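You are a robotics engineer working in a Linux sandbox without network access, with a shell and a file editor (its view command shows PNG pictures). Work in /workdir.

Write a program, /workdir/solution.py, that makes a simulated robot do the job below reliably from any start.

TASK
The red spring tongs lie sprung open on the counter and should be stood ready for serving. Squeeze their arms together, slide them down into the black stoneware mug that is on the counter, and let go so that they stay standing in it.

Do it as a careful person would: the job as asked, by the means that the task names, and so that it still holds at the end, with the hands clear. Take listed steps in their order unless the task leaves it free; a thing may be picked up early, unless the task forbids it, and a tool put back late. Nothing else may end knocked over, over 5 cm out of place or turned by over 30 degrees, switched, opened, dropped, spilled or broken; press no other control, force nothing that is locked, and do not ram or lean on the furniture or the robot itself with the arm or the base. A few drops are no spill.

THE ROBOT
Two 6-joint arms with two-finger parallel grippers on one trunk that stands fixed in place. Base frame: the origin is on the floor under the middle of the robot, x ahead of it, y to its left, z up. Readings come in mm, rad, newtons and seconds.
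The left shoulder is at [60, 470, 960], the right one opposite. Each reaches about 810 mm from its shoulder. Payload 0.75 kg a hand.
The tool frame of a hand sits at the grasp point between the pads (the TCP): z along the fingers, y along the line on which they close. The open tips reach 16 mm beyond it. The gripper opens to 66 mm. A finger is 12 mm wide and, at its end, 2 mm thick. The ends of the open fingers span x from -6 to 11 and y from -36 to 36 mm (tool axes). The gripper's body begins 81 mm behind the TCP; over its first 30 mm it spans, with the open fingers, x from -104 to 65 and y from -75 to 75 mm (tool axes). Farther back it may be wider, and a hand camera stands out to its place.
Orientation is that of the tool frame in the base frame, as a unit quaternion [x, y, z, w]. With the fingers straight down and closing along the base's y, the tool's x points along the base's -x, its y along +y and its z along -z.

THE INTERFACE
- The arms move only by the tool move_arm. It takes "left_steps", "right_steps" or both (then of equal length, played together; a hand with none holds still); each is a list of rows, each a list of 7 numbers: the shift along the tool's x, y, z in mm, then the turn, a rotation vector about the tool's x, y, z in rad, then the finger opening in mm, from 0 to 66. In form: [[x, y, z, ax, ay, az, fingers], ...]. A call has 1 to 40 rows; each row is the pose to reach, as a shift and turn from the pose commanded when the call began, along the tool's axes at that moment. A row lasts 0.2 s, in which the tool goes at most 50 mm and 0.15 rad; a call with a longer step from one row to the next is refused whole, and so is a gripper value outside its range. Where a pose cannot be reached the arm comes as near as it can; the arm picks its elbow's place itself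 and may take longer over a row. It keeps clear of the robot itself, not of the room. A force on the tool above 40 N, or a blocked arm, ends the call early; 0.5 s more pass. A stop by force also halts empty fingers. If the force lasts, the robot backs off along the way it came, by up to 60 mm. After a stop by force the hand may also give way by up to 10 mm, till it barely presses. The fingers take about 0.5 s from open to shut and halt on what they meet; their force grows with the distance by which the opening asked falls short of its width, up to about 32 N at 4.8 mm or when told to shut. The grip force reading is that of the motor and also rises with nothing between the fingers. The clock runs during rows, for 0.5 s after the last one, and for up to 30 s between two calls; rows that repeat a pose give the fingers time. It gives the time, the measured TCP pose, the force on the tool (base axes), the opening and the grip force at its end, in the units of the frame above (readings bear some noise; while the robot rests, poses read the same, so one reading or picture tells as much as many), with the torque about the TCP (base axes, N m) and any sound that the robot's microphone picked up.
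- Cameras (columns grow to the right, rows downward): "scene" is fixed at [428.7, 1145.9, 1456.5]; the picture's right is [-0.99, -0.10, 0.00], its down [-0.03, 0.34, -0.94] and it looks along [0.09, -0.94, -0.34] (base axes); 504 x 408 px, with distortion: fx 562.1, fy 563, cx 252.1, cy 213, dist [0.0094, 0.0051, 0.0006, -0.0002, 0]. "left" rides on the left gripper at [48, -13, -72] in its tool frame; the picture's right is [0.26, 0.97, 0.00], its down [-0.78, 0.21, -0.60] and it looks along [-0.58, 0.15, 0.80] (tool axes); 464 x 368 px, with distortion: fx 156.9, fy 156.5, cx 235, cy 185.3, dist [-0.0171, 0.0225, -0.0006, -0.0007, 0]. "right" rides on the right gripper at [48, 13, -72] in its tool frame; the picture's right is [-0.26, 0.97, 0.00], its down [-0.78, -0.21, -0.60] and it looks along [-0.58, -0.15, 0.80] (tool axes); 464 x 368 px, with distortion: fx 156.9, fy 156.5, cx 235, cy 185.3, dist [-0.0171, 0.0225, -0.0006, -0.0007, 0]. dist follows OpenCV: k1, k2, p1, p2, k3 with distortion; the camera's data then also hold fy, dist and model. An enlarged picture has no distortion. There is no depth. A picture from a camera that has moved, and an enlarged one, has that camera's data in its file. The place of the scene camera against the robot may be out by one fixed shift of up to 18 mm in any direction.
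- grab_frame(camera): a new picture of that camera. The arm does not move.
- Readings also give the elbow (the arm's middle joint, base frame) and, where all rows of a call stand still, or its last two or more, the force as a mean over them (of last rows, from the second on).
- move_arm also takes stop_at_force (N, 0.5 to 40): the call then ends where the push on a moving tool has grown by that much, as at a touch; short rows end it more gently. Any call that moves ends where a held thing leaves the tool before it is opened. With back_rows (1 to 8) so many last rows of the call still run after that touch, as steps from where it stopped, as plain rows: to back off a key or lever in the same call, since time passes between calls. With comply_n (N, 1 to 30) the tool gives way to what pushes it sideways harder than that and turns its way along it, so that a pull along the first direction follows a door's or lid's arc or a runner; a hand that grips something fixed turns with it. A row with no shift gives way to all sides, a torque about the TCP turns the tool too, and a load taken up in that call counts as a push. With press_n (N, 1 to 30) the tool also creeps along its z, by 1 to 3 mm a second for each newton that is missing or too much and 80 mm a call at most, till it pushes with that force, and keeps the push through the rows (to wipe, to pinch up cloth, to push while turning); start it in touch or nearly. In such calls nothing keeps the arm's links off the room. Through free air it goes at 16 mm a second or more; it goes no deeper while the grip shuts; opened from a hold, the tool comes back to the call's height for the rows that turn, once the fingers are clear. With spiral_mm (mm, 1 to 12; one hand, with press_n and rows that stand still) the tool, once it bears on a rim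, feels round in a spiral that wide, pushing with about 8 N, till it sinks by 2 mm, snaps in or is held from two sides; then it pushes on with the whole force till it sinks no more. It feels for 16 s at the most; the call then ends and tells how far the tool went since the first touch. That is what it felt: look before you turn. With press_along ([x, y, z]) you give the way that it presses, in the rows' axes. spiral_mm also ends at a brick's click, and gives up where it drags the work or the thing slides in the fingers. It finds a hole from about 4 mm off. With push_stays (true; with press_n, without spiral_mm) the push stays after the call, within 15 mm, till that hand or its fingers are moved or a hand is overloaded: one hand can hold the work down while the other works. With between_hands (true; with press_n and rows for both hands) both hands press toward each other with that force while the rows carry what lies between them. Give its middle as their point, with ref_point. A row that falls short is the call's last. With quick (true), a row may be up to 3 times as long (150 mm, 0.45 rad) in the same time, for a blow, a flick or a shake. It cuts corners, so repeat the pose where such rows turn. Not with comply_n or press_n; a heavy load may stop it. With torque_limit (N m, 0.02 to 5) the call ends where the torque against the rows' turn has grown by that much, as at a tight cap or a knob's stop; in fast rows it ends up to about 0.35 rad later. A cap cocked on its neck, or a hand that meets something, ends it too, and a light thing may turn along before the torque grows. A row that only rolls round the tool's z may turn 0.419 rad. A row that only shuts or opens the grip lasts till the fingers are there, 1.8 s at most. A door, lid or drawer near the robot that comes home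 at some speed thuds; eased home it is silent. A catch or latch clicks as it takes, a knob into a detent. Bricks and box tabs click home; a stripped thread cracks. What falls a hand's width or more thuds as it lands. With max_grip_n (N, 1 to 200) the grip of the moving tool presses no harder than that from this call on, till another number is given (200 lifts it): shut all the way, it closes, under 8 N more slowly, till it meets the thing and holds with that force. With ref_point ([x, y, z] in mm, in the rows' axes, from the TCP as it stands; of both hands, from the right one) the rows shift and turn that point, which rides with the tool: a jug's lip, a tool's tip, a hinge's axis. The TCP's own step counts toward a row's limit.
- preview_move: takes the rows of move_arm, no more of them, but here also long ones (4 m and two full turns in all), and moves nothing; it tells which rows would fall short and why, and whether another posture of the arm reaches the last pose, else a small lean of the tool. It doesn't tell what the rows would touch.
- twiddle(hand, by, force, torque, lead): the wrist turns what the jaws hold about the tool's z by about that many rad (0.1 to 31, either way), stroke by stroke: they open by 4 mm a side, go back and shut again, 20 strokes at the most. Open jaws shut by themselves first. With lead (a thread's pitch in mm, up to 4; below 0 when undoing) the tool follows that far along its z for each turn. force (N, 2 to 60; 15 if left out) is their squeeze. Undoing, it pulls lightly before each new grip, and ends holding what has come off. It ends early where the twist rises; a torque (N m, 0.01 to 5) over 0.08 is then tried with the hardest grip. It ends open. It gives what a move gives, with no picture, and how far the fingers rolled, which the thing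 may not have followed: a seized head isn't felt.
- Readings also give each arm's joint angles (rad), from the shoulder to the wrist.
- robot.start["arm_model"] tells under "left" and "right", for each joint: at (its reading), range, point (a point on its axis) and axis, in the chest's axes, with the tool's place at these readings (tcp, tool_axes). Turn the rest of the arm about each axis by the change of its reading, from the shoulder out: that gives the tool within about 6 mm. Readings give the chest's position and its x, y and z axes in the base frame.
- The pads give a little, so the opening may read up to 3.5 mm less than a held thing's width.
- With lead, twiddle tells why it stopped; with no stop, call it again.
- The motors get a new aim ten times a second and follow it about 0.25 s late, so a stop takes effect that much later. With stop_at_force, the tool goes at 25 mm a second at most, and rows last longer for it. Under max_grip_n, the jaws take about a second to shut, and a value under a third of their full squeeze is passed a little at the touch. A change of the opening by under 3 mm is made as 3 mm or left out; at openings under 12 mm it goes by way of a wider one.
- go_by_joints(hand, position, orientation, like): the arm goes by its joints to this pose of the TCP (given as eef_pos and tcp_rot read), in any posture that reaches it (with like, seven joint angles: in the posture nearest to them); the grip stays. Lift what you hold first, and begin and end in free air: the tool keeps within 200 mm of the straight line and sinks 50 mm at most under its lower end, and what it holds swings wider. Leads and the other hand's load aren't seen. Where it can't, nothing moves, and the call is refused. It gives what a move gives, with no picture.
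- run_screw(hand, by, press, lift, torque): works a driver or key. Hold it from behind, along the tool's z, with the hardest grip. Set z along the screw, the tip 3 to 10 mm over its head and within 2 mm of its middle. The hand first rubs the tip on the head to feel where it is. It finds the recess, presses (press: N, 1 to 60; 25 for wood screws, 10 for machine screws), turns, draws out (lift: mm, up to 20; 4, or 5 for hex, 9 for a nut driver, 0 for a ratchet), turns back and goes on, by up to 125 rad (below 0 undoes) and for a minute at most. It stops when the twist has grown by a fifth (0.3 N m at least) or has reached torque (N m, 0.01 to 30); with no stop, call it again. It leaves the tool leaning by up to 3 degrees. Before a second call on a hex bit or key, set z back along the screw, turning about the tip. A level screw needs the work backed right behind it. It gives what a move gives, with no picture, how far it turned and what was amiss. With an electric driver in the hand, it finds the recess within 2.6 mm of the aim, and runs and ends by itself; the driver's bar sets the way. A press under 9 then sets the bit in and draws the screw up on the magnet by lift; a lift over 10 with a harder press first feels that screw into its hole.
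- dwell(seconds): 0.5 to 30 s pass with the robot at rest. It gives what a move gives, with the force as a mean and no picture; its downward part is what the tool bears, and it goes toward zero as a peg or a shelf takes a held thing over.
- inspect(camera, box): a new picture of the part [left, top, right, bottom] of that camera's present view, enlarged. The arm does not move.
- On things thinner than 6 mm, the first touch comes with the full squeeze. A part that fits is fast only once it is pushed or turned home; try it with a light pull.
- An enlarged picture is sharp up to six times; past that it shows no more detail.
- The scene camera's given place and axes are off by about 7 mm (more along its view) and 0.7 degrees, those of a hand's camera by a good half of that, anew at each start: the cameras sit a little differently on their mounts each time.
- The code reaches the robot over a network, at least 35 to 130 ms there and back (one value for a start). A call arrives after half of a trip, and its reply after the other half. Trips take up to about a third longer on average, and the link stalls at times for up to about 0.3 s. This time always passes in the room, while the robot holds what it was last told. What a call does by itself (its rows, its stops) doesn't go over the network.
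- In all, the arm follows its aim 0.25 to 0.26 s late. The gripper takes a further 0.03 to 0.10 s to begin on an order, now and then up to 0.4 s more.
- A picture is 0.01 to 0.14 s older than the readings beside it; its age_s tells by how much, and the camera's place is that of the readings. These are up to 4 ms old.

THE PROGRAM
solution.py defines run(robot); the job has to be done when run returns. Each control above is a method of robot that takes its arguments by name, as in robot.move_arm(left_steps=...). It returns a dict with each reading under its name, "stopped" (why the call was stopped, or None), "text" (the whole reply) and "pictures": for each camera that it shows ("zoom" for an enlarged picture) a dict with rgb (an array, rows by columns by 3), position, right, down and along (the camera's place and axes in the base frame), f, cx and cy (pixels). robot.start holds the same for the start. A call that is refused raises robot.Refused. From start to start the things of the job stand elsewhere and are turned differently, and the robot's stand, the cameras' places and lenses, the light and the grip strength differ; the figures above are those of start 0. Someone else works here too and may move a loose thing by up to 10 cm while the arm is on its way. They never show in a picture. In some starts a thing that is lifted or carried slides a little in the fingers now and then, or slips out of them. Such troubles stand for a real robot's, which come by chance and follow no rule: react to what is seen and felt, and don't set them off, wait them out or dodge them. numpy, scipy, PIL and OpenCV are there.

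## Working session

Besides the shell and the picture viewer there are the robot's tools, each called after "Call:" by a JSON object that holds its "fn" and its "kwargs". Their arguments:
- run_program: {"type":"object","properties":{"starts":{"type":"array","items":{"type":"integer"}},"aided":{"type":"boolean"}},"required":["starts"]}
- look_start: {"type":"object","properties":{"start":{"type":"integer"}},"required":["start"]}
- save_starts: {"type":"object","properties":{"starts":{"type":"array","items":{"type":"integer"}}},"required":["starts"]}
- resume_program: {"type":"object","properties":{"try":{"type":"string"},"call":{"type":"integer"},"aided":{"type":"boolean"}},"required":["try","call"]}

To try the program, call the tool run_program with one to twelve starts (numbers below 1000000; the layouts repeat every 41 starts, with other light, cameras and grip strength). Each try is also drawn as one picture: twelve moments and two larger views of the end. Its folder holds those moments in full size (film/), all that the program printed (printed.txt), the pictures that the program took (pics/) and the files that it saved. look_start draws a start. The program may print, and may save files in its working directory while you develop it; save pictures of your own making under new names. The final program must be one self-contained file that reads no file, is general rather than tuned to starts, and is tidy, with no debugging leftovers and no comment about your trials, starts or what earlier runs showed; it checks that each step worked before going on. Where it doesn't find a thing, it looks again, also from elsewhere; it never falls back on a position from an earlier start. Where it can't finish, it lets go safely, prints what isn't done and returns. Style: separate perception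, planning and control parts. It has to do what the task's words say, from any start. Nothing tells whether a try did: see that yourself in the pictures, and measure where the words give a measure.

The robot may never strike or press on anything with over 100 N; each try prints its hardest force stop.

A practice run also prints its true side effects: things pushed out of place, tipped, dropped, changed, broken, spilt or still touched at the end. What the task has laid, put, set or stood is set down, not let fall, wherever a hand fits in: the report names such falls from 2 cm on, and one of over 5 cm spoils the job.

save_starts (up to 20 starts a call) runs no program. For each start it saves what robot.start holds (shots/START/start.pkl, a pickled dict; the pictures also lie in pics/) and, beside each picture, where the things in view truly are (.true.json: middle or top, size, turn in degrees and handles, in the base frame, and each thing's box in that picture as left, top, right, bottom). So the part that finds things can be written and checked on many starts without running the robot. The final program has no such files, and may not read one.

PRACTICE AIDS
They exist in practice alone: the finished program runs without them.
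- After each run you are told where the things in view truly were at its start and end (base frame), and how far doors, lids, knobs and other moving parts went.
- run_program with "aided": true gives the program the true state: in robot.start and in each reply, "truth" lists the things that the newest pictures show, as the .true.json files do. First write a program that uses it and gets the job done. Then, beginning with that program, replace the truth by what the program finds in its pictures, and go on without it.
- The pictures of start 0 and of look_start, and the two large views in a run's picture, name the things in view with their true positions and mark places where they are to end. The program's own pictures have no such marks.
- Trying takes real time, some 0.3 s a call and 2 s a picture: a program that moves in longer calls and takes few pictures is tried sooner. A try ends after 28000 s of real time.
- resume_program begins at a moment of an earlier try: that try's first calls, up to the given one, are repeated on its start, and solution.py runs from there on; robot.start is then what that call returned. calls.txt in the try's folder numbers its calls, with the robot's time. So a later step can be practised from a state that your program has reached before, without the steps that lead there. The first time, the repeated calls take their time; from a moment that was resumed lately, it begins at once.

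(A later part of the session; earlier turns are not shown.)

```bash
cd /workdir; cat src/b_see.py
```

```text
# ======================================================================================
# Perception
# ======================================================================================

# The share of a thing's outline that must be found to take a closer look, to believe it, and to
# do without the closer look.
TONGS_HINT, TONGS_SEEN, TONGS_SURE = 0.3, 0.5, 0.75
MUG_HINT, MUG_SEEN, MUG_SURE = 0.45, 0.55, 0.75
HELD_SEEN, EDGE_SEEN = 0.45, 0.7


class Camera:
    """The place and lens of the camera that took a picture."""

    def __init__(self, picture):
        self.height, self.width = picture["rgb"].shape[:2]
        self.eye = np.asarray(picture["position"], float)
        self.axes = np.array([picture["right"], picture["down"], picture["along"]], float).T
        self.focal = np.array([picture["f"], picture.get("fy", picture["f"])], float)
        self.centre = np.array([picture["cx"], picture["cy"]], float)
        self.lens = np.asarray(picture["dist"], float) if "dist" in picture else np.zeros(5)

    def moved(self, motion):
        camera = copy.copy(self)
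        camera.eye, camera.axes = motion.place([self.eye])[0], motion.R @ self.axes
        return camera

    def project(self, points):
        """Pixels of points; those far outside the lens's field land far outside the picture."""
        local = (points - self.eye) @ self.axes
        depth = np.maximum(local[..., 2], 1e-3)
        x, y = local[..., 0] / depth, local[..., 1] / depth
        k1, k2, p1, p2, k3 = self.lens
        outside = x * x + y * y > 6
        r2 = np.minimum(x * x + y * y, 3.6)
        radial = 1 + r2 * (k1 + r2 * (k2 + r2 * k3))
        bent = np.stack([x * radial + 2 * p1 * x * y + p2 * (r2 + 2 * x * x),
                         y * radial + 2 * p2 * x * y + p1 * (r2 + 2 * y * y)], -1)
        return np.where(outside[..., None], -1e4, bent * self.focal + self.centre)

    def rays(self, pixels):
        matrix = np.array([[self.focal[0], 0, self.centre[0]], [0, self.focal[1], self.centre[1]],
                           [0, 0, 1]])
        flat = cv2.undistortPoints(np.asarray(pixels, float).reshape(-1, 1, 2), matrix, self.lens)
        return np.c_[flat[:, 0], np.ones(len(flat))] @ self.axes.T

    def pixels_per_mm(self, points):
        return self.focal[0] / np.maximum((points - self.eye) @ self.axes[:, 2], 20)

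    def box(self, points, margin):
        """The part of the picture that shows points with `margin` mm round them, or None."""
        around = points[:, None] + margin * unit(lattice(*[(-1, 0, 1)] * 3))
        pixels = self.project(around.reshape(-1, 3))
        if pixels.min() < -9e3:
            return None
        size = (self.width, self.height)
        low, high = np.clip(pixels.min(0), 0, size), np.clip(pixels.max(0), 0, size)
        return [int(v) for v in (*low, *high)] if (high - low).min() > 12 else None


class View(Camera):
    """A picture with its camera; `fingers` are the corners of what is known to block it."""

    def __init__(self, picture, fingers=()):
        super().__init__(picture)
        self.rgb = np.asarray(picture["rgb"], np.float32)
        self.clear = np.ones((self.height, self.width), np.float32)
        for corners in fingers:
            self.block(corners)

    def block(self, corners, blocked=True):
        share = np.linspace(0, 1, 9)[:, None, None, None]
        cloud = (corners[:, None] * share + corners[None] * (1 - share)).reshape(-1, 3)
        pixels = self.project(cloud)
        pixels = pixels[np.abs(pixels).max(1) < 5000]
        if len(pixels) > 2:
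            hull = cv2.convexHull(pixels.astype(np.int32))
            cv2.fillConvexPoly(self.clear, hull, int(not blocked))

    def block_mug(self, mug):
        """Leave out what the mug's wall hides."""
        self.block(mug.place(MugModel.CORNERS))
        self.block(mug.place(MugModel.CORNERS[-12:] * (0.9, 0.9, 1)), blocked=False)

    def block_broad_red(self, width):
        """Leave out red things over `width` pixels across: the tongs don't show against them."""
        solid = cv2.morphologyEx(self.red, cv2.MORPH_CLOSE, np.ones((5, 5), np.uint8))
        cores = (cv2.distanceTransform(solid, cv2.DIST_L2, 3) > width / 2).astype(np.uint8)
        if cores.any():
            self.clear[cv2.distanceTransform(1 - cores, cv2.DIST_L2, 3) < width / 2 + 4] = 0

    def sample(self, image, pixels):
        """Bilinear values of an image at pixels, its border carried on outside."""
        u = np.clip(pixels[..., 0], 0, self.width - 1.001)
        v = np.clip(pixels[..., 1], 0, self.height - 1.001)
        i, j = v.astype(int), u.astype(int)
        a, b = v - i, u - j
        if image.ndim == 3:
            a, b = a[..., None], b[..., None]
        return ((image[i, j] * (1 - b) + image[i, j + 1] * b) * (1 - a)
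                + (image[i + 1, j] * (1 - b) + image[i + 1, j + 1] * b) * a)

    def nearest(self, image, pixels):
        return image[np.clip(pixels[..., 1] + 0.5, 0, self.height - 1).astype(int),
                     np.clip(pixels[..., 0] + 0.5, 0, self.width - 1).astype(int)]

    def shows(self, pixels):
        inside = ((pixels > 1) & (pixels < (self.width - 2, self.height - 2))).all(-1)
        return inside & (self.nearest(self.clear, pixels) > 0)

    @cached_property
    def redness(self):
        """Near 0.6 on the tongs' silicone in light or shade, near 0 on counter, steel and wood."""
        r, g, b = np.moveaxis(cv2.GaussianBlur(self.rgb, (0, 0), 0.6), -1, 0)
        return np.clip((r - g - 1.5 * np.maximum(g - b, 0)) / (r + 25), 0.05, 0.6)

    @cached_property
    def red(self):
        return (self.redness > 0.33).astype(np.uint8)

    @cached_property
    def distance_to_red(self):
        return cv2.distanceTransform(1 - self.red, cv2.DIST_L2, 3)

    @cached_property
    def tone(self):
        """Colours on a log scale, so that edges count alike in shade and in glare."""
        return np.log(cv2.GaussianBlur(self.rgb, (0, 0), 0.9) + 14)


@dataclass(frozen=True)
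class Sighting:
    """A thing as one picture shows it; `match` is the share of its outline that was found."""
    pose: Pose
    match: float
    spread: float = 0.0
    on_side: bool = False


def best_apart(scores, features, count):
    """Indices of the highest scores whose features differ by at least 1 from those before."""
    scores, chosen = scores.copy(), []
    while len(chosen) < count and len(scores) and scores.max() > -np.inf:
        chosen.append(int(scores.argmax()))
        scores[np.linalg.norm(features - features[chosen[-1]], axis=1) < 1] = -np.inf
    return chosen


def find_edges(view, response, pixels, normals, reach):
    """Offset and strength of the best edge within `reach` pixels along each normal."""
    steps = np.arange(-reach - 1, reach + 1.01, 0.5)
    strength = response(pixels[:, None] + steps[:, None] * normals[:, None])
    steps = steps[2:-2]
    middle, before, after = strength[:, 1:-1], strength[:, :-2], strength[:, 2:]
    peaks = np.where((middle >= before) & (middle > after), middle, 0)
    at = (np.sqrt(np.maximum(peaks, 0)) * np.exp(-0.5 * (steps / reach) ** 2)).argmax(1)
    at = np.arange(len(pixels)), at
    bend = np.minimum(before[at] + after[at] - 2 * middle[at], -1e-6)
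    offset = steps[at[1]] + np.clip(0.25 * (before[at] - after[at]) / bend, -0.25, 0.25)
    found = pixels + offset[:, None] * normals
    along = np.array([-1.5, 0, 1.5])[:, None] * (normals[:, ::-1] * (1, -1))[:, None]
    skew = np.maximum(response(found[:, None] + along), response(found[:, None] - along))[:, 0] / 3
    return offset, peaks[at] * view.shows(found) * (skew < 0.5 * peaks[at])


def fit_outline(view, model, sigma, reaches):
    """Move a model until its outline lies on the picture's edges; `sigma` holds its state near 0.
    Blur may widen the outline all round by about the model's BLOOM pixels.

    Returns the state and the share of the outline in view that lies on an edge."""
    scaled, match = np.zeros(len(sigma) + 1), 0.0
    state = scaled[:-1] * sigma
    for reach in reaches:
        place, normals, response = model.outline(view, state)
        pixels = view.project(place(state))
        shown = view.shows(pixels)
        if shown.sum() < 12:
            return state, 0.0
        offset, strength = find_edges(view, response, pixels + scaled[-1] * model.BLOOM * normals,
                                      normals, reach)
        trust = np.minimum(strength, 1.0) * (strength > 0.3) * shown
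        slope = [((view.project(place(state + nudge)) - pixels) * normals).sum(1) * 1e3
                 for nudge in np.diag(sigma) * 1e-3]
        slope = np.stack(slope + [np.full(len(pixels), model.BLOOM)], 1) * shown[:, None]
        step = np.zeros(len(scaled))
        for _ in range(4):
            miss = (offset - slope @ step) / (0.4 * reach)
            weight = trust / (1 + miss ** 2) ** 2 / (0.6 * reach) ** 2
            step = np.linalg.solve((slope.T * weight) @ slope + np.eye(len(scaled)),
                                   (slope.T * weight) @ offset - scaled)
        scaled = scaled + step
        state = scaled[:-1] * sigma
        on_edge = (trust > 0) & (np.abs(offset - slope @ step)
                                 < np.maximum(view.pixels_per_mm(place(state)), 1.3))
        match = on_edge.sum() / max(shown.sum(), 0.5 * len(shown))
    return state, float(match)


def edge_votes(view):
    """For each of EDGE_X, how clearly the counter's wooden front gives way to its top there."""
    x, y = np.meshgrid(EDGE_X, np.arange(-500, 800, 10.0), indexing="ij")
    near, far = (view.project(np.stack([x + step, y, 0 * x + COUNTER_Z], -1)) for step in (-6, 6))
    wood = np.clip((view.tone[..., 0] - view.tone[..., 2] - 0.45) / 0.45, 0, 1)
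    shown = view.shows(near) & view.shows(far)
    steps = ((view.sample(wood, near) - view.sample(wood, far)) * shown).sum(1)
    steps = np.maximum(steps, 0) / np.maximum(shown.sum(1), 30)
    return (steps * np.exp(-0.5 * ((EDGE_X[:, None] - EDGE_X) / 16) ** 2)).max(1)


def red_parts():
    """The tongs' red parts as convex clouds of (x, y, z, side), side being that of their arm."""
    parts = []
    for side in (-1, 1):
        for shape in (SLEEVE, HEAD):
            parts.append([(x, side * ARM_ROOT + y, up * z, side) for x, z in shape
                          for up in (-1, 1) for y in (-ARM_HALF_THICKNESS, ARM_HALF_THICKNESS)])
    circle = [(math.cos(a), math.sin(a)) for a in np.arange(12) * 30 * DEG]
    for x, radius, heights in ((0, 8.5, (8, 14.5)), (0, 8.5, (-14.5, -8)), (-15, 7, (-2, 2))):
        parts.append([(x + radius * c, radius * s, z, 0) for c, s in circle for z in heights])
    return [np.array(part, float) for part in parts]


class TongsModel:
    """Tongs near a given pose; the state is their shift, their turn about their own axes and
    the change of their spread."""
    PARTS = red_parts()
    BLOOM = 1.0

    def __init__(self, pose, spread):
        self.start, self.spread = pose, spread

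    def pose(self, state):
        return swung(self.start, TONGS_LENGTH / 2, state[3:6]).shifted(state[:3])

    def place(self, points, state):
        local = points[:, :3].copy()
        local[:, 1] += points[:, 3] * points[:, 0] * (self.spread + state[6])
        return self.pose(state).place(local)

    def outline(self, view, state):
        parts = [part for whole in self.PARTS for part in self._in_front(view, whole, state)]
        corners = [view.project(self.place(part, state)).astype(np.float32) for part in parts]
        points, normals, hulls, owners = [], [], [], []
        for number, (part, pixels) in enumerate(zip(parts, corners)):
            ring = cv2.convexHull(pixels, returnPoints=False)[:, 0]
            edges = pixels[np.roll(ring, -1)] - pixels[ring]
            outward = unit(np.c_[edges[:, 1], -edges[:, 0]])
            ends = np.r_[0, np.cumsum(np.linalg.norm(edges, axis=1))]
            marks = np.arange(1.5, ends[-1], max(3.0, ends[-1] / 60))
            edge = np.searchsorted(ends, marks) - 1
            share = ((marks - ends[edge]) / np.diff(ends)[edge])[:, None]
            points.append(part[ring[edge]] * (1 - share) + part[np.roll(ring, -1)[edge]] * share)
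            normals.append(outward[edge])
            owners.append(np.full(len(edge), number))
            hulls.append((pixels[ring], outward))
        if not parts:
            return lambda s: np.zeros((0, 3)), None, None
        points, normals, owners = np.vstack(points), np.vstack(normals), np.concatenate(owners)
        beside = view.project(self.place(points, state)) + 1.5 * normals
        free = np.ones(len(points), bool)
        for number, (ring, outward) in enumerate(hulls):
            inside = (((beside[:, None] - ring) * outward).sum(-1) < 0).all(1)
            free &= ~inside | (owners == number)

        def response(line):
            redness = view.sample(view.redness, line)
            return (redness[:, :-2] - redness[:, 2:]) / 0.1

        return lambda s: self.place(points[free], s), normals[free], response

    def _in_front(self, view, part, state):
        """The part, a sleeve being cut short where it leaves the lens's field."""
        seen = view.project(self.place(part, state))[:, 0] > -9e3
        if seen.all():
            return [part]
        if len(part) != 8:
            return []
        share = np.linspace(0, 1, 25)[:, None, None]
        slices = part[:4] * (1 - share) + part[4:] * share
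        seen = view.project(self.place(slices.reshape(-1, 4), state))[:, 0] > -9e3
        slices = slices[seen.reshape(-1, 4).all(1)]
        return [np.vstack([slices[0], slices[-1]])] if len(slices) > 1 else []


def tongs_scores(view, poses, spread, slack):
    """For many poses at once: red along both arms (to within `slack` mm), and none beside them."""
    stations = np.array([0, 30, 55, 80, 105, 130, 150, 220, 248.0])
    half = np.where(stations > 0, ARM_ROOT + stations * spread, 0)
    arms = poses.place([(x, side * y, 0) for side in (-1, 1) for x, y in zip(stations, half)])
    pixels = view.project(arms)
    shown = view.shows(pixels)
    gap = view.nearest(view.distance_to_red, pixels) / (1 + slack * view.pixels_per_mm(arms))
    hits = (np.exp(-gap ** 2) * shown).sum(1)

    spine = poses.place([(x, 0, 0) for x in stations])
    across = unit(np.cross(poses.R[:, None, :, 0], spine - view.eye))
    local = np.abs(across @ poses.R)
    width = (local[..., 1] * half + local[..., 2] * TONGS_HALF_HEIGHT + 6 + slack)[..., None]
    red = view.red * view.clear
    flanks = [view.nearest(red, view.project(spine + side * width * across)) for side in (-1, 1)]
    beyond = poses.place([(-32 - slack, 0, 0), (181, half[-2], 0), (181, -half[-2], 0),
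                          (270 + slack, half[-1], 0), (270 + slack, -half[-1], 0)])
    stray = 2.0 * np.maximum(*flanks).sum(1) + view.nearest(red, view.project(beyond)).sum(1)
    return (hits - stray) / np.maximum(shown.sum(1), 12)


def on_red(view, poses, spread, slack):
    """Those of many poses that have red near at least half of six points on the arms."""
    probes = poses.place([(x, side * (ARM_ROOT + x * spread), 0)
                          for x in (45, 135, 235) for side in (-1, 1)])
    pixels = view.project(probes)
    hits = view.nearest(view.distance_to_red, pixels) < 1 + slack * view.pixels_per_mm(probes)
    return poses[(hits & view.shows(pixels)).sum(1) >= 3]


def fit_tongs(view, poses, spread, sigma, slack, tries):
    """The best fit of the tongs' outline, begun from the most promising of many poses."""
    best = Sighting(None, 0.0)
    if not len(poses.p):
        return best
    scores = tongs_scores(view, poses, spread, slack)
    ends = view.project(poses.place([(40, 0, 0), (TONGS_LENGTH, 0, 0)])).reshape(-1, 4)
    scale = view.pixels_per_mm(poses.along(TONGS_LENGTH / 2))
    for i in best_apart(scores, ends / (4 * slack * scale[scores.argmax()]), tries):
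        if scores[i] < 0.2:
            break
        wide = float(np.clip(2.5 * slack * scale[i], 4, 20))
        model = TongsModel(poses[i], spread)
        reaches = (wide, wide, wide, 0.6 * wide, 0.6 * wide, 3, 3, 2, 2)
        state, match = fit_outline(view, model, sigma, reaches)
        if match > best.match:
            best = Sighting(model.pose(state), match, spread + state[6])
        if best.match > 0.85:
            break
    return best


def find_lying_tongs(view, direction=np.zeros(3)):
    """Search the whole counter for the open tongs. For tongs on their side, the pose given is that
    of tongs which lie flat in the same place; from above their two ends look alike, so they are
    taken not to point against `direction`."""
    x, y = grid(np.arange(*SEARCH_X, 8.0), np.arange(*SEARCH_Y, 8.0))
    middles = np.c_[x, y, np.full(len(x), LYING_Z)]
    pixels = view.project(middles)
    near = view.nearest(view.distance_to_red, pixels) < 2 + 40 * view.pixels_per_mm(middles)
    spot, heading = grid(np.flatnonzero(near & (pixels[:, 0] > -9e3)), np.arange(0, 360, 5) * DEG)
    poses = lying(x[spot], y[spot], heading)
    sigma = (40, 40, 20, 4 * DEG, 4 * DEG, 10 * DEG, 0.01)
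    flat = fit_tongs(view, on_red(view, poses, SPREAD_OPEN, 7), SPREAD_OPEN, sigma, 6, 10)
    if flat.match > TONGS_SURE:
        return flat
    sigma = (40, 40, 15, 4 * DEG, 10 * DEG, 4 * DEG, 0.01)
    poses = poses[poses.R[..., 0] @ direction >= 0] @ ON_SIDE
    side = fit_tongs(view, on_red(view, poses, SPREAD_OPEN, 7), SPREAD_OPEN, sigma, 6, 10)
    if side.match <= flat.match:
        return flat
    return replace(side, pose=on_counter(side.pose), on_side=True)


def find_neighbours(view, tongs, edge):
    """Points of the counter round the lying tongs that show the outline of a pale thing."""
    points = tongs.place(lattice(np.arange(-80, TONGS_LENGTH + 81, 4), np.arange(-108, 109, 4),
                                 [-TONGS_HALF_HEIGHT]))
    points = points[view.shows(view.project(points)) & (points[:, 0] > edge + 60)]
    patch = np.ones((7, 7), np.uint8)
    clear = cv2.erode(view.clear, patch, iterations=3) > 0
    light = cv2.morphologyEx(view.tone.min(-1), cv2.MORPH_OPEN, patch)
    dark = cv2.erode(np.where(clear, view.tone.max(-1), np.inf).astype(np.float32), patch)
    points = points[view.nearest(light - dark, view.project(points)) > 0.5]
    return points[(np.linalg.norm(points[:, None] - points, axis=-1) < 15).sum(1) > 3]


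def track_lying_tongs(view, guess, station):
    """Fit the open tongs close to a guess. From close by their distance shows badly, so their
    place along themselves follows the picture only in part, and the counter gives their height
    at `station`."""
    along, across, swing = grid([-8, 0, 8], np.arange(-18, 19, 3.0), np.arange(-8, 9, 2) * DEG)
    poses = swung(guess, TONGS_LENGTH / 2, swing[:, None] * UP)
    poses = poses.shifted(np.c_[along, across] @ guess.R[:, :2].T)
    sigma = (12, 12, 5, 3 * DEG, 3 * DEG, 6 * DEG, 0.006)
    seen = fit_tongs(view, poses, SPREAD_OPEN, sigma, 3, 4)
    if seen.pose is None:
        return seen
    moved = guess.inverse() @ seen.pose
    change = moved.along(TONGS_LENGTH / 2) - (TONGS_LENGTH / 2, 0, 0)
    if np.linalg.norm(change) > 28 or abs(heading_of(moved)) > 7 * DEG:
        return Sighting(None, 0.0)
    pose = seen.pose.shifted(-0.6 * change[0] * guess.R[:, 0])
    return replace(seen, pose=pose.shifted(UP * (LYING_Z - pose.along(station)[2])))


def find_held_tongs(view, guess, doubt, play):
    """Fit the squeezed tongs within `doubt` mm of a guess; between the pads, they may have swung
    by as much as `play`."""
    middle = guess.along(TONGS_LENGTH / 2)
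    view.block_broad_red(44 * view.pixels_per_mm(middle))
    sight = unit(middle - view.eye)
    side = unit(np.cross(sight, guess.R[:, 0]))
    steps = np.arange(-doubt, doubt + 1, 6.0)
    shifts = lattice(steps, steps, np.array([-0.6, 0, 0.6]) * doubt)
    shifts = shifts @ np.array([side, np.cross(side, sight), sight])
    spins = lattice([0], np.arange(-play, play + DEG, 6 * DEG), np.array([-6, 0, 6]) * DEG)
    spin, shift = grid(np.arange(len(spins)), np.arange(len(shifts)))
    poses = swung(guess, TONGS_LENGTH / 2, spins)[spin].shifted(shifts[shift])
    sigma = (20, 20, 20, 4 * DEG, 6 * DEG, 4 * DEG, 0.004)
    return fit_tongs(view, on_red(view, poses, SPREAD_SHUT, 5), SPREAD_SHUT, sigma, 4, 8)


def find_standing_tongs(view, mug):
    """Fit open tongs that stand in the mug, leaning any way."""
    view.block_broad_red(60 * view.pixels_per_mm(mug.p + UP * TONGS_LENGTH / 2))
    view.block_mug(mug)
    way, lean, foot, roll = grid(np.arange(0, 360, 8) * DEG, np.arange(0, 41, 3) * DEG, [0, 12, 24],
                                 np.arange(0, 180, 30) * DEG)
    axes = turn(2, way) @ turn(1, math.pi / 2 + lean) @ turn(0, roll)
    tips = UP * (MUG_FLOOR + 4) - turn(2, way)[..., 0] * foot[:, None]
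    poses = mug @ Pose(tips - axes[..., 0] * TONGS_LENGTH, axes)
    sigma = (8, 8, 8, 15 * DEG, 4 * DEG, 4 * DEG, 0.02)
    return fit_tongs(view, poses, SPREAD_STANDING, sigma, 5, 6)


class MugModel:
    """The upright mug near a given pose; the state is its shift and its lean."""
    BLOOM = 0.0
    HEIGHTS = np.linspace(0, MUG_HEIGHT, 47)
    RADII = np.interp(HEIGHTS, *np.array(MUG_PROFILE).T)
    CORNERS = np.array([(r * math.cos(a), r * math.sin(a), z) for z, r in MUG_PROFILE
                        for a in np.arange(12) * 30 * DEG])

    def __init__(self, pose):
        self.start = pose

    def pose(self, state):
        return Pose(self.start.p + state[:3], rotation([state[3], state[4], 0]) @ self.start.R)

    @classmethod
    def contour(cls, eyes, count):
        """Points and outward normals of the silhouette, then of the mouth, seen from `eyes`."""
        angles = (np.arange(count) + 0.5) * 2 * math.pi / count
        circle = np.c_[np.cos(angles), np.sin(angles), np.zeros(count)]
        sight = UP * MUG_HEIGHT / 2 - eyes
        ahead = unit(sight)
        side = unit(np.cross(ahead, UP))
        normals = (circle[:, :1] * side[:, None] + circle[:, 1:2] * np.cross(side, ahead)[:, None]
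                   - (ahead * 55 / np.linalg.norm(sight, axis=1)[:, None])[:, None])
        level = np.linalg.norm(normals[..., :2], axis=-1, keepdims=True)
        support = level * cls.RADII + normals[..., 2:] * cls.HEIGHTS
        weight = np.exp((support - support.max(-1, keepdims=True)) / 0.25)
        weight /= weight.sum(-1, keepdims=True)
        body = np.concatenate([normals[..., :2] / level * (weight @ cls.RADII)[..., None],
                               (weight @ cls.HEIGHTS)[..., None]], -1)
        mouth = np.broadcast_to(circle * MUG_MOUTH + UP * MUG_HEIGHT, body.shape)
        outward = np.cross(mouth - eyes[:, None], np.cross(UP, circle))
        outward *= np.sign((outward * circle).sum(-1, keepdims=True))
        return np.concatenate([body, mouth], 1), np.concatenate([normals, outward], 1)

    def outline(self, view, state, count=48):
        pose = self.pose(state)
        points, normals = self.contour(pose.inverse().place([view.eye]), count)
        normals = unit((normals[0] @ pose.R.T @ view.axes)[:, :2])

        def response(line):
            tone = view.sample(view.tone, line)
            rise = tone[:, 2:] - tone[:, :-2]
            either = np.sqrt((rise ** 2).mean(-1)) + np.abs(rise[..., 0] - rise[..., 2])
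            return np.vstack([either[:count], rise[count:].mean(-1)]) / 0.06

        return lambda s: self.pose(s).place(points[0]), normals, response


def mouth_darkness(view, places):
    """How much darker the mouth of a mug at each place is than the counter round it."""
    angles = np.arange(10) * 36 * DEG
    circle = np.c_[np.cos(angles), np.sin(angles), np.zeros(10)]
    grey = view.tone.mean(-1)
    mouth = view.nearest(grey, view.project(places[:, None] + circle * 24 + UP * MUG_HEIGHT))
    around = view.nearest(grey, view.project(places[:, None] + circle * 110))
    return np.median(around, 1) - np.median(mouth, 1)


def mug_scores(view, places):
    """For many places at once: edges along the mug's outline, and a dark mouth."""
    points, normals = MugModel.contour(view.eye - places, 16)
    pixels = view.project(places[:, None] + points)
    normals = unit((normals @ view.axes)[..., :2])
    size = np.median(view.pixels_per_mm(places)) * MUG_RADIUS
    soft = cv2.GaussianBlur(view.tone.mean(-1), (0, 0), max(0.8, size / 25))
    slope = view.nearest(np.dstack(np.gradient(soft)[::-1]) * max(1.2, size / 25), pixels)
    steep = np.linalg.norm(slope, axis=-1)
    facing = (slope * normals).sum(-1) / (steep + 1e-6)
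    facing[:, 16:] = np.maximum(facing[:, 16:], 0)
    shown = view.shows(pixels)
    edges = (facing ** 4 * steep / (steep + 0.03) * shown).sum(1) / np.maximum(shown.sum(1), 24)
    return edges + 0.15 * np.clip(mouth_darkness(view, places), -1, 1)


def find_mug(view, guess=None, doubt=0.0):
    """Search the counter for the mug, all over or within `doubt` mm of a guess."""
    step = 2 if guess is None else max(2, int(view.pixels_per_mm(guess) * 3))
    pixels = lattice(np.arange(0, view.width, step), np.arange(0, view.height, step))
    grey = view.tone.mean(-1)
    dark = grey < cv2.blur(grey, (40 * step + 1, 40 * step + 1)) - 0.1
    rays = view.rays(pixels[view.nearest(dark, pixels) & view.shows(pixels)])
    rays = rays[rays[:, 2] < -0.02]
    places = np.vstack([view.eye + rays * (COUNTER_Z + MUG_HEIGHT + off - view.eye[2]) / rays[:, 2:]
                        for off in (-24, -8, 8, 24)]) - UP * MUG_HEIGHT
    if guess is None:
        low, high = np.array([SEARCH_X, SEARCH_Y]).T
        places = places[((places[:, :2] > low) & (places[:, :2] < high)).all(1)]
    else:
        places = places[np.linalg.norm((places - guess)[:, :2], axis=1) < doubt]
    if len(places):
        places = places[mouth_darkness(view, places) > 0.2]
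    best = Sighting(None, 0.0)
    if not len(places):
        return best
    for i in best_apart(mug_scores(view, places), places / 40, 8):
        wide = float(np.clip(8 * view.pixels_per_mm(places[i]), 3, 16))
        model = MugModel(Pose(places[i], np.eye(3)))
        state, match = fit_outline(view, model, (40, 40, 25, 3 * DEG, 3 * DEG),
                                   (wide, wide, 0.6 * wide, 3, 2, 2))
        pose = model.pose(state)
        if match > best.match and mouth_darkness(view, pose.p[None])[0] > 0.2:
            best = Sighting(pose, match)
    return best


def mug_stays(view, before):
    """Whether a camera that has not moved still shows the mug where it was."""
    state, match = fit_outline(view, MugModel(before.pose), (1, 1, 1, 0.2 * DEG, 0.2 * DEG), (2, 2))
    return match > 0.65 * before.match and np.linalg.norm(state[:3]) < 4


@dataclass(frozen=True)
class Glimpse:
    """The held tongs and the camera's place, both in the mug's own frame; `clutter` is the share
    of the tongs' way down that has something red behind it."""
    tongs: Pose
    eye: np.ndarray
    clutter: float

    @classmethod
    def of(cls, view, mug, tongs):
        way = tongs.along(np.linspace(100, TONGS_LENGTH + 30, 20)[:, None])
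        beside = 22 * unit(np.cross(tongs.R[:, 0], way - view.eye))
        red = np.maximum(*(view.nearest(view.red, view.project(way + s * beside)) for s in (-1, 1)))
        return cls(mug.inverse() @ tongs, mug.inverse().place([view.eye])[0], float(red.mean()))


def corrected(tongs, station, sigma, glimpses):
    """A guess of the tongs in the mug's frame, shifted and turned about `station` to agree with
    the glimpses' lines of sight; `sigma` tells how far each may be off. Also gives the misfit."""
    ends = [(0, 0, 0), (TONGS_LENGTH, 0, 0)]

    def pose(state):
        return swung(tongs, station, np.r_[0, state[3:] * sigma[3:]]).shifted(state[:3] * sigma[:3])

    def misses(state):
        parts = [state]
        for glimpse in glimpses:
            seen = glimpse.tongs.place(ends)
            rays, miss = unit(seen - glimpse.eye), pose(state).place(ends) - seen
            parts += [(np.cross(miss, rays) / [[7], [2.5]]).ravel(), (miss * rays).sum(1) / 40]
        return np.concatenate(parts)

    fit = least_squares(misses, np.zeros(5))
    return pose(fit.x), 2 * fit.cost
```

```bash
cd /workdir; cat src/a_head.py; cat dev/show.py; grep -n "stays\|lower\|Setback\|setback" runs/030_start126/events.txt | cut -c1-120 | head -80
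```

```text
"""Stand the red spring tongs, tips down, in the black mug.

A hand squeezes the tongs' arms together, turns them upright and lowers them into the mug while
the other hand's camera watches. Tongs that lie badly are first dragged nearer or rolled flat, and
where no arm reaches both things, the first lays the tongs down within reach of the second.
Lengths are in mm, angles in rad, places in the base frame.
"""
import copy
import math
from dataclasses import dataclass, replace
from enum import Enum
from functools import cached_property
from itertools import islice, product

import cv2
import numpy as np
from scipy.optimize import least_squares
from scipy.spatial.transform import Rotation

# ======================================================================================
# Geometry and the shapes of things
# ======================================================================================

UP = np.array([0.0, 0.0, 1.0])
DEG = math.pi / 180
COUNTER_Z = 920.0
SEARCH_X, SEARCH_Y = (270.0, 860.0), (-480.0, 560.0)
EDGE_X = np.arange(240, 500, 2.0)

# The tongs' frame sits in the pivot: x towards the tips, y the way the arms spread.
TONGS_LENGTH = 260.0
TONGS_HALF_HEIGHT = 15.0
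LYING_Z = COUNTER_Z + TONGS_HALF_HEIGHT
ARM_ROOT, ARM_HALF_THICKNESS = 6.3, 2.0
SPREAD_OPEN, SPREAD_STANDING, SPREAD_SHUT = 0.113, 0.1, -0.012
SLEEVE = ((16.5, 9.5), (160.0, 8.8))
HEAD = ((203, 3), (206, 6), (214, 9), (224, 13.5), (235, 15), (247, 13), (256, 8), (260, 3))
FOOTPRINT = np.array([(x, side * (ARM_ROOT + x * SPREAD_OPEN), 0)
                      for x in np.linspace(-20, TONGS_LENGTH, 15) for side in (-1, 0, 1)])

# The mug's frame sits in the middle of its foot; the profile lists (height, radius).
MUG_PROFILE = ((0, 29.0), (16, 42.8), (44, 50.2), (72, 50.3), (82, 49.0), (92, 46.0))
MUG_HEIGHT, MUG_RADIUS, MUG_MOUTH, MUG_FLOOR = 92.0, 50.5, 43.25, 4.0

# One finger as (x, y beyond the pad, z) corners in the tool frame.
FINGER = np.array([(x, y, z) for z, xs, ys in ((16, (-6, 9), (0, 3)), (-42, (-28, 28), (3, 29)),
                                               (-62, (-24, 24), (6, 30)))
                   for x in xs for y in ys], float)
HAND_CAMERA = np.array([48.0, 0.0, -72.0])


def unit(v):
    return v / np.maximum(np.linalg.norm(v, axis=-1, keepdims=True), 1e-9)


def turn(axis, angle):
    """Rotation matrices about x, y or z (axis 0, 1 or 2) for any array of angles."""
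    angle = np.asarray(angle, float)
    i, j = (axis + 1) % 3, (axis + 2) % 3
    out = np.zeros(angle.shape + (3, 3))
    out[..., axis, axis] = 1
    out[..., i, i] = out[..., j, j] = np.cos(angle)
    out[..., j, i] = np.sin(angle)
    out[..., i, j] = -np.sin(angle)
    return out


def rotation(vector):
    return Rotation.from_rotvec(vector).as_matrix()


def rotation_vector(matrix):
    return Rotation.from_matrix(matrix).as_rotvec()


def wrapped(angle):
    return (angle + math.pi) % (2 * math.pi) - math.pi


def grid(*ranges):
    """Every combination of the given values, as one flat array for each range."""
    return [g.ravel() for g in np.meshgrid(*ranges, indexing="ij")]


def lattice(*ranges):
    """Every combination of the given values, one in each row."""
    return np.stack(grid(*ranges), -1)


@dataclass(frozen=True)
class Pose:
    """A place and axes, or a whole array of them."""
    p: np.ndarray
    R: np.ndarray

    def __matmul__(self, other):
        return Pose(self.p + (self.R @ other.p[..., None])[..., 0], self.R @ other.R)

    def __getitem__(self, index):
        return Pose(self.p[index], self.R[index])

    def inverse(self):
        back = np.swapaxes(self.R, -1, -2)
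        return Pose(-(back @ self.p[..., None])[..., 0], back)

    def place(self, points):
        """Points given in this frame, as (..., n, 3) in the outer frame."""
        return self.p[..., None, :] + np.asarray(points, float) @ np.swapaxes(self.R, -1, -2)

    def along(self, distance):
        return self.p + self.R[..., 0] * distance

    def shifted(self, shift):
        place = self.p + shift
        return Pose(place, np.broadcast_to(self.R, place.shape + (3,)))


def swung(pose, station, spin):
    """Tongs turned by rotation vectors in their own axes, about the point at `station`."""
    axes = pose.R @ rotation(spin)
    return Pose(pose.along(station) - axes[..., 0] * station, axes)


def lying(x, y, heading):
    """Poses of tongs that lie on the counter with their middle at x, y."""
    axes = turn(2, heading)
    middle = np.stack(np.broadcast_arrays(x, y, LYING_Z), -1)
    return Pose(middle - axes[..., 0] * TONGS_LENGTH / 2, axes)


# Tongs that have come to rest on the flat of one arm, in the frame of tongs that lie on both.
ON_SIDE = Pose(UP * (ARM_ROOT + ARM_HALF_THICKNESS - TONGS_HALF_HEIGHT),
               turn(1, -SPREAD_OPEN) @ turn(0, math.pi / 2))


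def heading_of(pose):
    return math.atan2(pose.R[1, 0], pose.R[0, 0])


def on_counter(tongs):
    """The nearest pose of tongs that lie flat on the counter."""
    return lying(*tongs.along(TONGS_LENGTH / 2)[:2], heading_of(tongs))


from t_scene import *
def load(run):
    import glob
    return pickle.load(open(glob.glob(f'../runs/{run}*')[0]+'/log.pkl','rb'))
def view_at(L,i):
    n,k,o=L[i]; cam=k['camera']; pic=list(o['pictures'].values())[0] if n=='inspect' else o['pictures'][cam]
    r=[x[2] for x in L[:i+1] if 'left_eef_pos' in x[2]][-1]; f=[]
    if cam!='scene':
        t=Pose(np.array(r[cam+'_eef_pos']),Rotation.from_quat(r[cam+'_tcp_rot']).as_matrix())
        f=[t.place((FINGER+(0,r[cam+'_finger_gap']/2,0))*(1,s,1)) for s in (-1,1)]
    return View(pic,f)
def drawn(L,i,k=1):
    v=view_at(L,i); tg=mg=None; txt=f'{i} {L[i][1]["camera"]}'
    for name,a,p,match,sp in L[i][2].get('fits',[]):
        s=Sighting(None if p is None else Pose(*p),match,sp); txt+=f' {name.split("_")[1][:4]} {match:.2f}'
        if 'mug' in name: mg=s
        else: tg=s
    im=draw(v,tg,mg,k); cv2.putText(im,txt,(5,15),0,0.5,(0,255,0),1); return im
if __name__=='__main__':
    ims=[]; k=int(sys.argv[1]); n=int(sys.argv[2])
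    for a in sys.argv[3:]:
        run,idx=a.split(':'); L=load(run)
        for i in idx.split(','): ims.append(drawn(L,int(i),k))
    sheet(ims,'../m.png',n,(464*k,374*k))
47:[38] stays True 0.81/0.81 [0. 0. 0.]
51:[40] stays True 0.74/0.81 [-0.   0.1  0. ]
55:[42] stays True 0.79/0.81 [ 0.2 -0.  -0. ]
59:[44] stays False 0.47/0.81 [ 0.   0.  -0.2]
60:[44] lower False tips [-1.  3.  0.]
74:[53] stays True 0.78/0.79 [0.  0.  0.1]
78:[55] stays True 0.65/0.79 [0.2 0.  0.1]
82:[57] stays True 0.74/0.79 [ 0.   0.1 -0.1]
86:[59] stays False 0.25/0.79 [0.2 0.1 0. ]
87:[59] lower False tips [-1.  3.  2.]
101:[68] stays True 0.78/0.80 [0.  0.1 0.1]
105:[70] stays True 0.59/0.80 [0.1 0.2 0. ]
109:[72] stays True 0.62/0.80 [ 0.2  0.2 -0.2]
113:[74] stays False 0.21/0.80 [ 0.1  0.1 -0.1]
114:[74] lower False tips [-1.  3.  4.]
128:[83] stays True 0.75/0.76 [-0.  0.  0.]
132:[85] stays True 0.61/0.76 [ 0.1  0.2 -0.1]
136:[87] stays True 0.66/0.76 [ 0.1  0.1 -0.3]
140:[89] stays False 0.33/0.76 [ 0.1  0.1 -0.2]
141:[89] lower False tips [-2.  2.  0.]
155:[98] stays True 0.81/0.81 [-0.  0.  0.]
159:[100] stays True 0.61/0.81 [0.2 0.1 0.1]
163:[102] stays True 0.73/0.81 [ 0.2  0.1 -0.1]
167:[104] stays False 0.27/0.81 [ 0.1  0.  -0.1]
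168:[104] lower False tips [-0.  2.  1.]
214:[140] stays True 0.77/0.77 [0.  0.1 0. ]
218:[142] stays True 0.61/0.77 [-0.   0.   0.1]
222:[144] stays True 0.67/0.77 [0.1 0.  0. ]
226:[146] stays False 0.29/0.77 [ 0.  -0.1  0.1]
227:[146] lower False tips [ 0. -1. -0.]
241:[155] stays True 0.76/0.77 [ 0. -0.  0.]
245:[157] stays True 0.59/0.77 [ 0.  -0.1 -0.1]
249:[159] stays True 0.61/0.77 [ 0.1 -0.  -0.2]
253:[161] stays False 0.29/0.77 [-0.1 -0.1 -0.1]
254:[161] lower False tips [-0. -0.  2.]
268:[170] stays True 0.75/0.75 [-0.   0.   0.1]
272:[172] stays True 0.61/0.75 [ 0.1  0.  -0. ]
276:[174] stays True 0.61/0.75 [-0.1 -0.  -0. ]
280:[176] stays False 0.24/0.75 [0.1 0.  0.1]
281:[176] lower False tips [ 1. -0. -0.]
295:[185] stays True 0.77/0.78 [0. 0. 0.]
299:[187] stays True 0.73/0.78 [ 0.   0.  -0.1]
303:[189] stays True 0.73/0.78 [ 0.2 -0.  -0. ]
307:[191] stays False 0.45/0.78 [ 0.2  0.  -0.2]
308:[191] lower False tips [-2.  3.  0.]
323:[201] stays True 0.80/0.80 [-0.   0.1  0.1]
327:[203] stays True 0.76/0.80 [-0.1  0.  -0. ]
331:[205] stays True 0.73/0.80 [ 0.1  0.1 -0.1]
335:[207] stays False 0.45/0.80 [ 0.2  0.1 -0.2]
336:[207] lower False tips [-2.  1.  1.]
382:[243] stays True 0.74/0.74 [ 0. -0. -0.]
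386:[245] stays True 0.57/0.74 [ 0.1 -0.   0. ]
390:[247] stays True 0.54/0.74 [ 0.1 -0.1 -0.1]
394:[249] stays False 0.18/0.74 [-0.3 -0.1 -0.1]
395:[249] lower False tips [ 1. -1. -0.]
415:[262] stays True 0.76/0.77 [0. 0. 0.]
419:[264] stays True 0.59/0.77 [ 0.  -0.1  0.1]
423:[266] stays True 0.60/0.77 [ 0.2 -0.1  0.1]
427:[268] stays False 0.28/0.77 [ 0.3 -0.2  0.5]
428:[268] lower False tips [ 0.  1. -1.]
442:[277] stays True 0.79/0.79 [-0.  0.  0.]
446:[279] stays True 0.60/0.79 [ 0.  -0.   0.1]
450:[281] stays True 0.64/0.79 [ 0.1 -0.1  0.1]
454:[283] stays False 0.27/0.79 [-0.  -0.2  0.2]
455:[283] lower False tips [ 1. -0.  1.]
469:[292] stays True 0.73/0.73 [-0.  0.  0.]
473:[294] stays True 0.58/0.73 [ 0.2  0.  -0.1]
477:[296] stays True 0.60/0.73 [ 0.2  0.  -0.1]
481:[298] stays False 0.27/0.73 [0.3 0.2 0. ]
482:[298] lower False tips [-0.  0. -0.]
501:[310] stays True 0.76/0.76 [0. 0. 0.]
505:[312] stays True 0.76/0.76 [0.1 0.  0.1]
509:[314] stays True 0.73/0.76 [ 0.1 -0.   0. ]
513:[316] stays False 0.42/0.76 [ 0.2 -0.  -0.1]
514:[316] lower False tips [1. 0. 0.]
560:[352] stays True 0.74/0.75 [0. 0. 0.]
564:[354] stays True 0.52/0.75 [ 0.3  0.2 -0.1]
568:[356] stays True 0.50/0.75 [ 0.3  0.2 -0.2]
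572:[358] stays False 0.20/0.75 [ 0.1  0.  -0. ]
573:[358] lower False tips [-1.  0.  1.]
```

```bash
cd /workdir/dev; python3 show.py 1 4 030_start126:38,40,42,44,68,70,72,74 && echo ok
```

```text
ok
```

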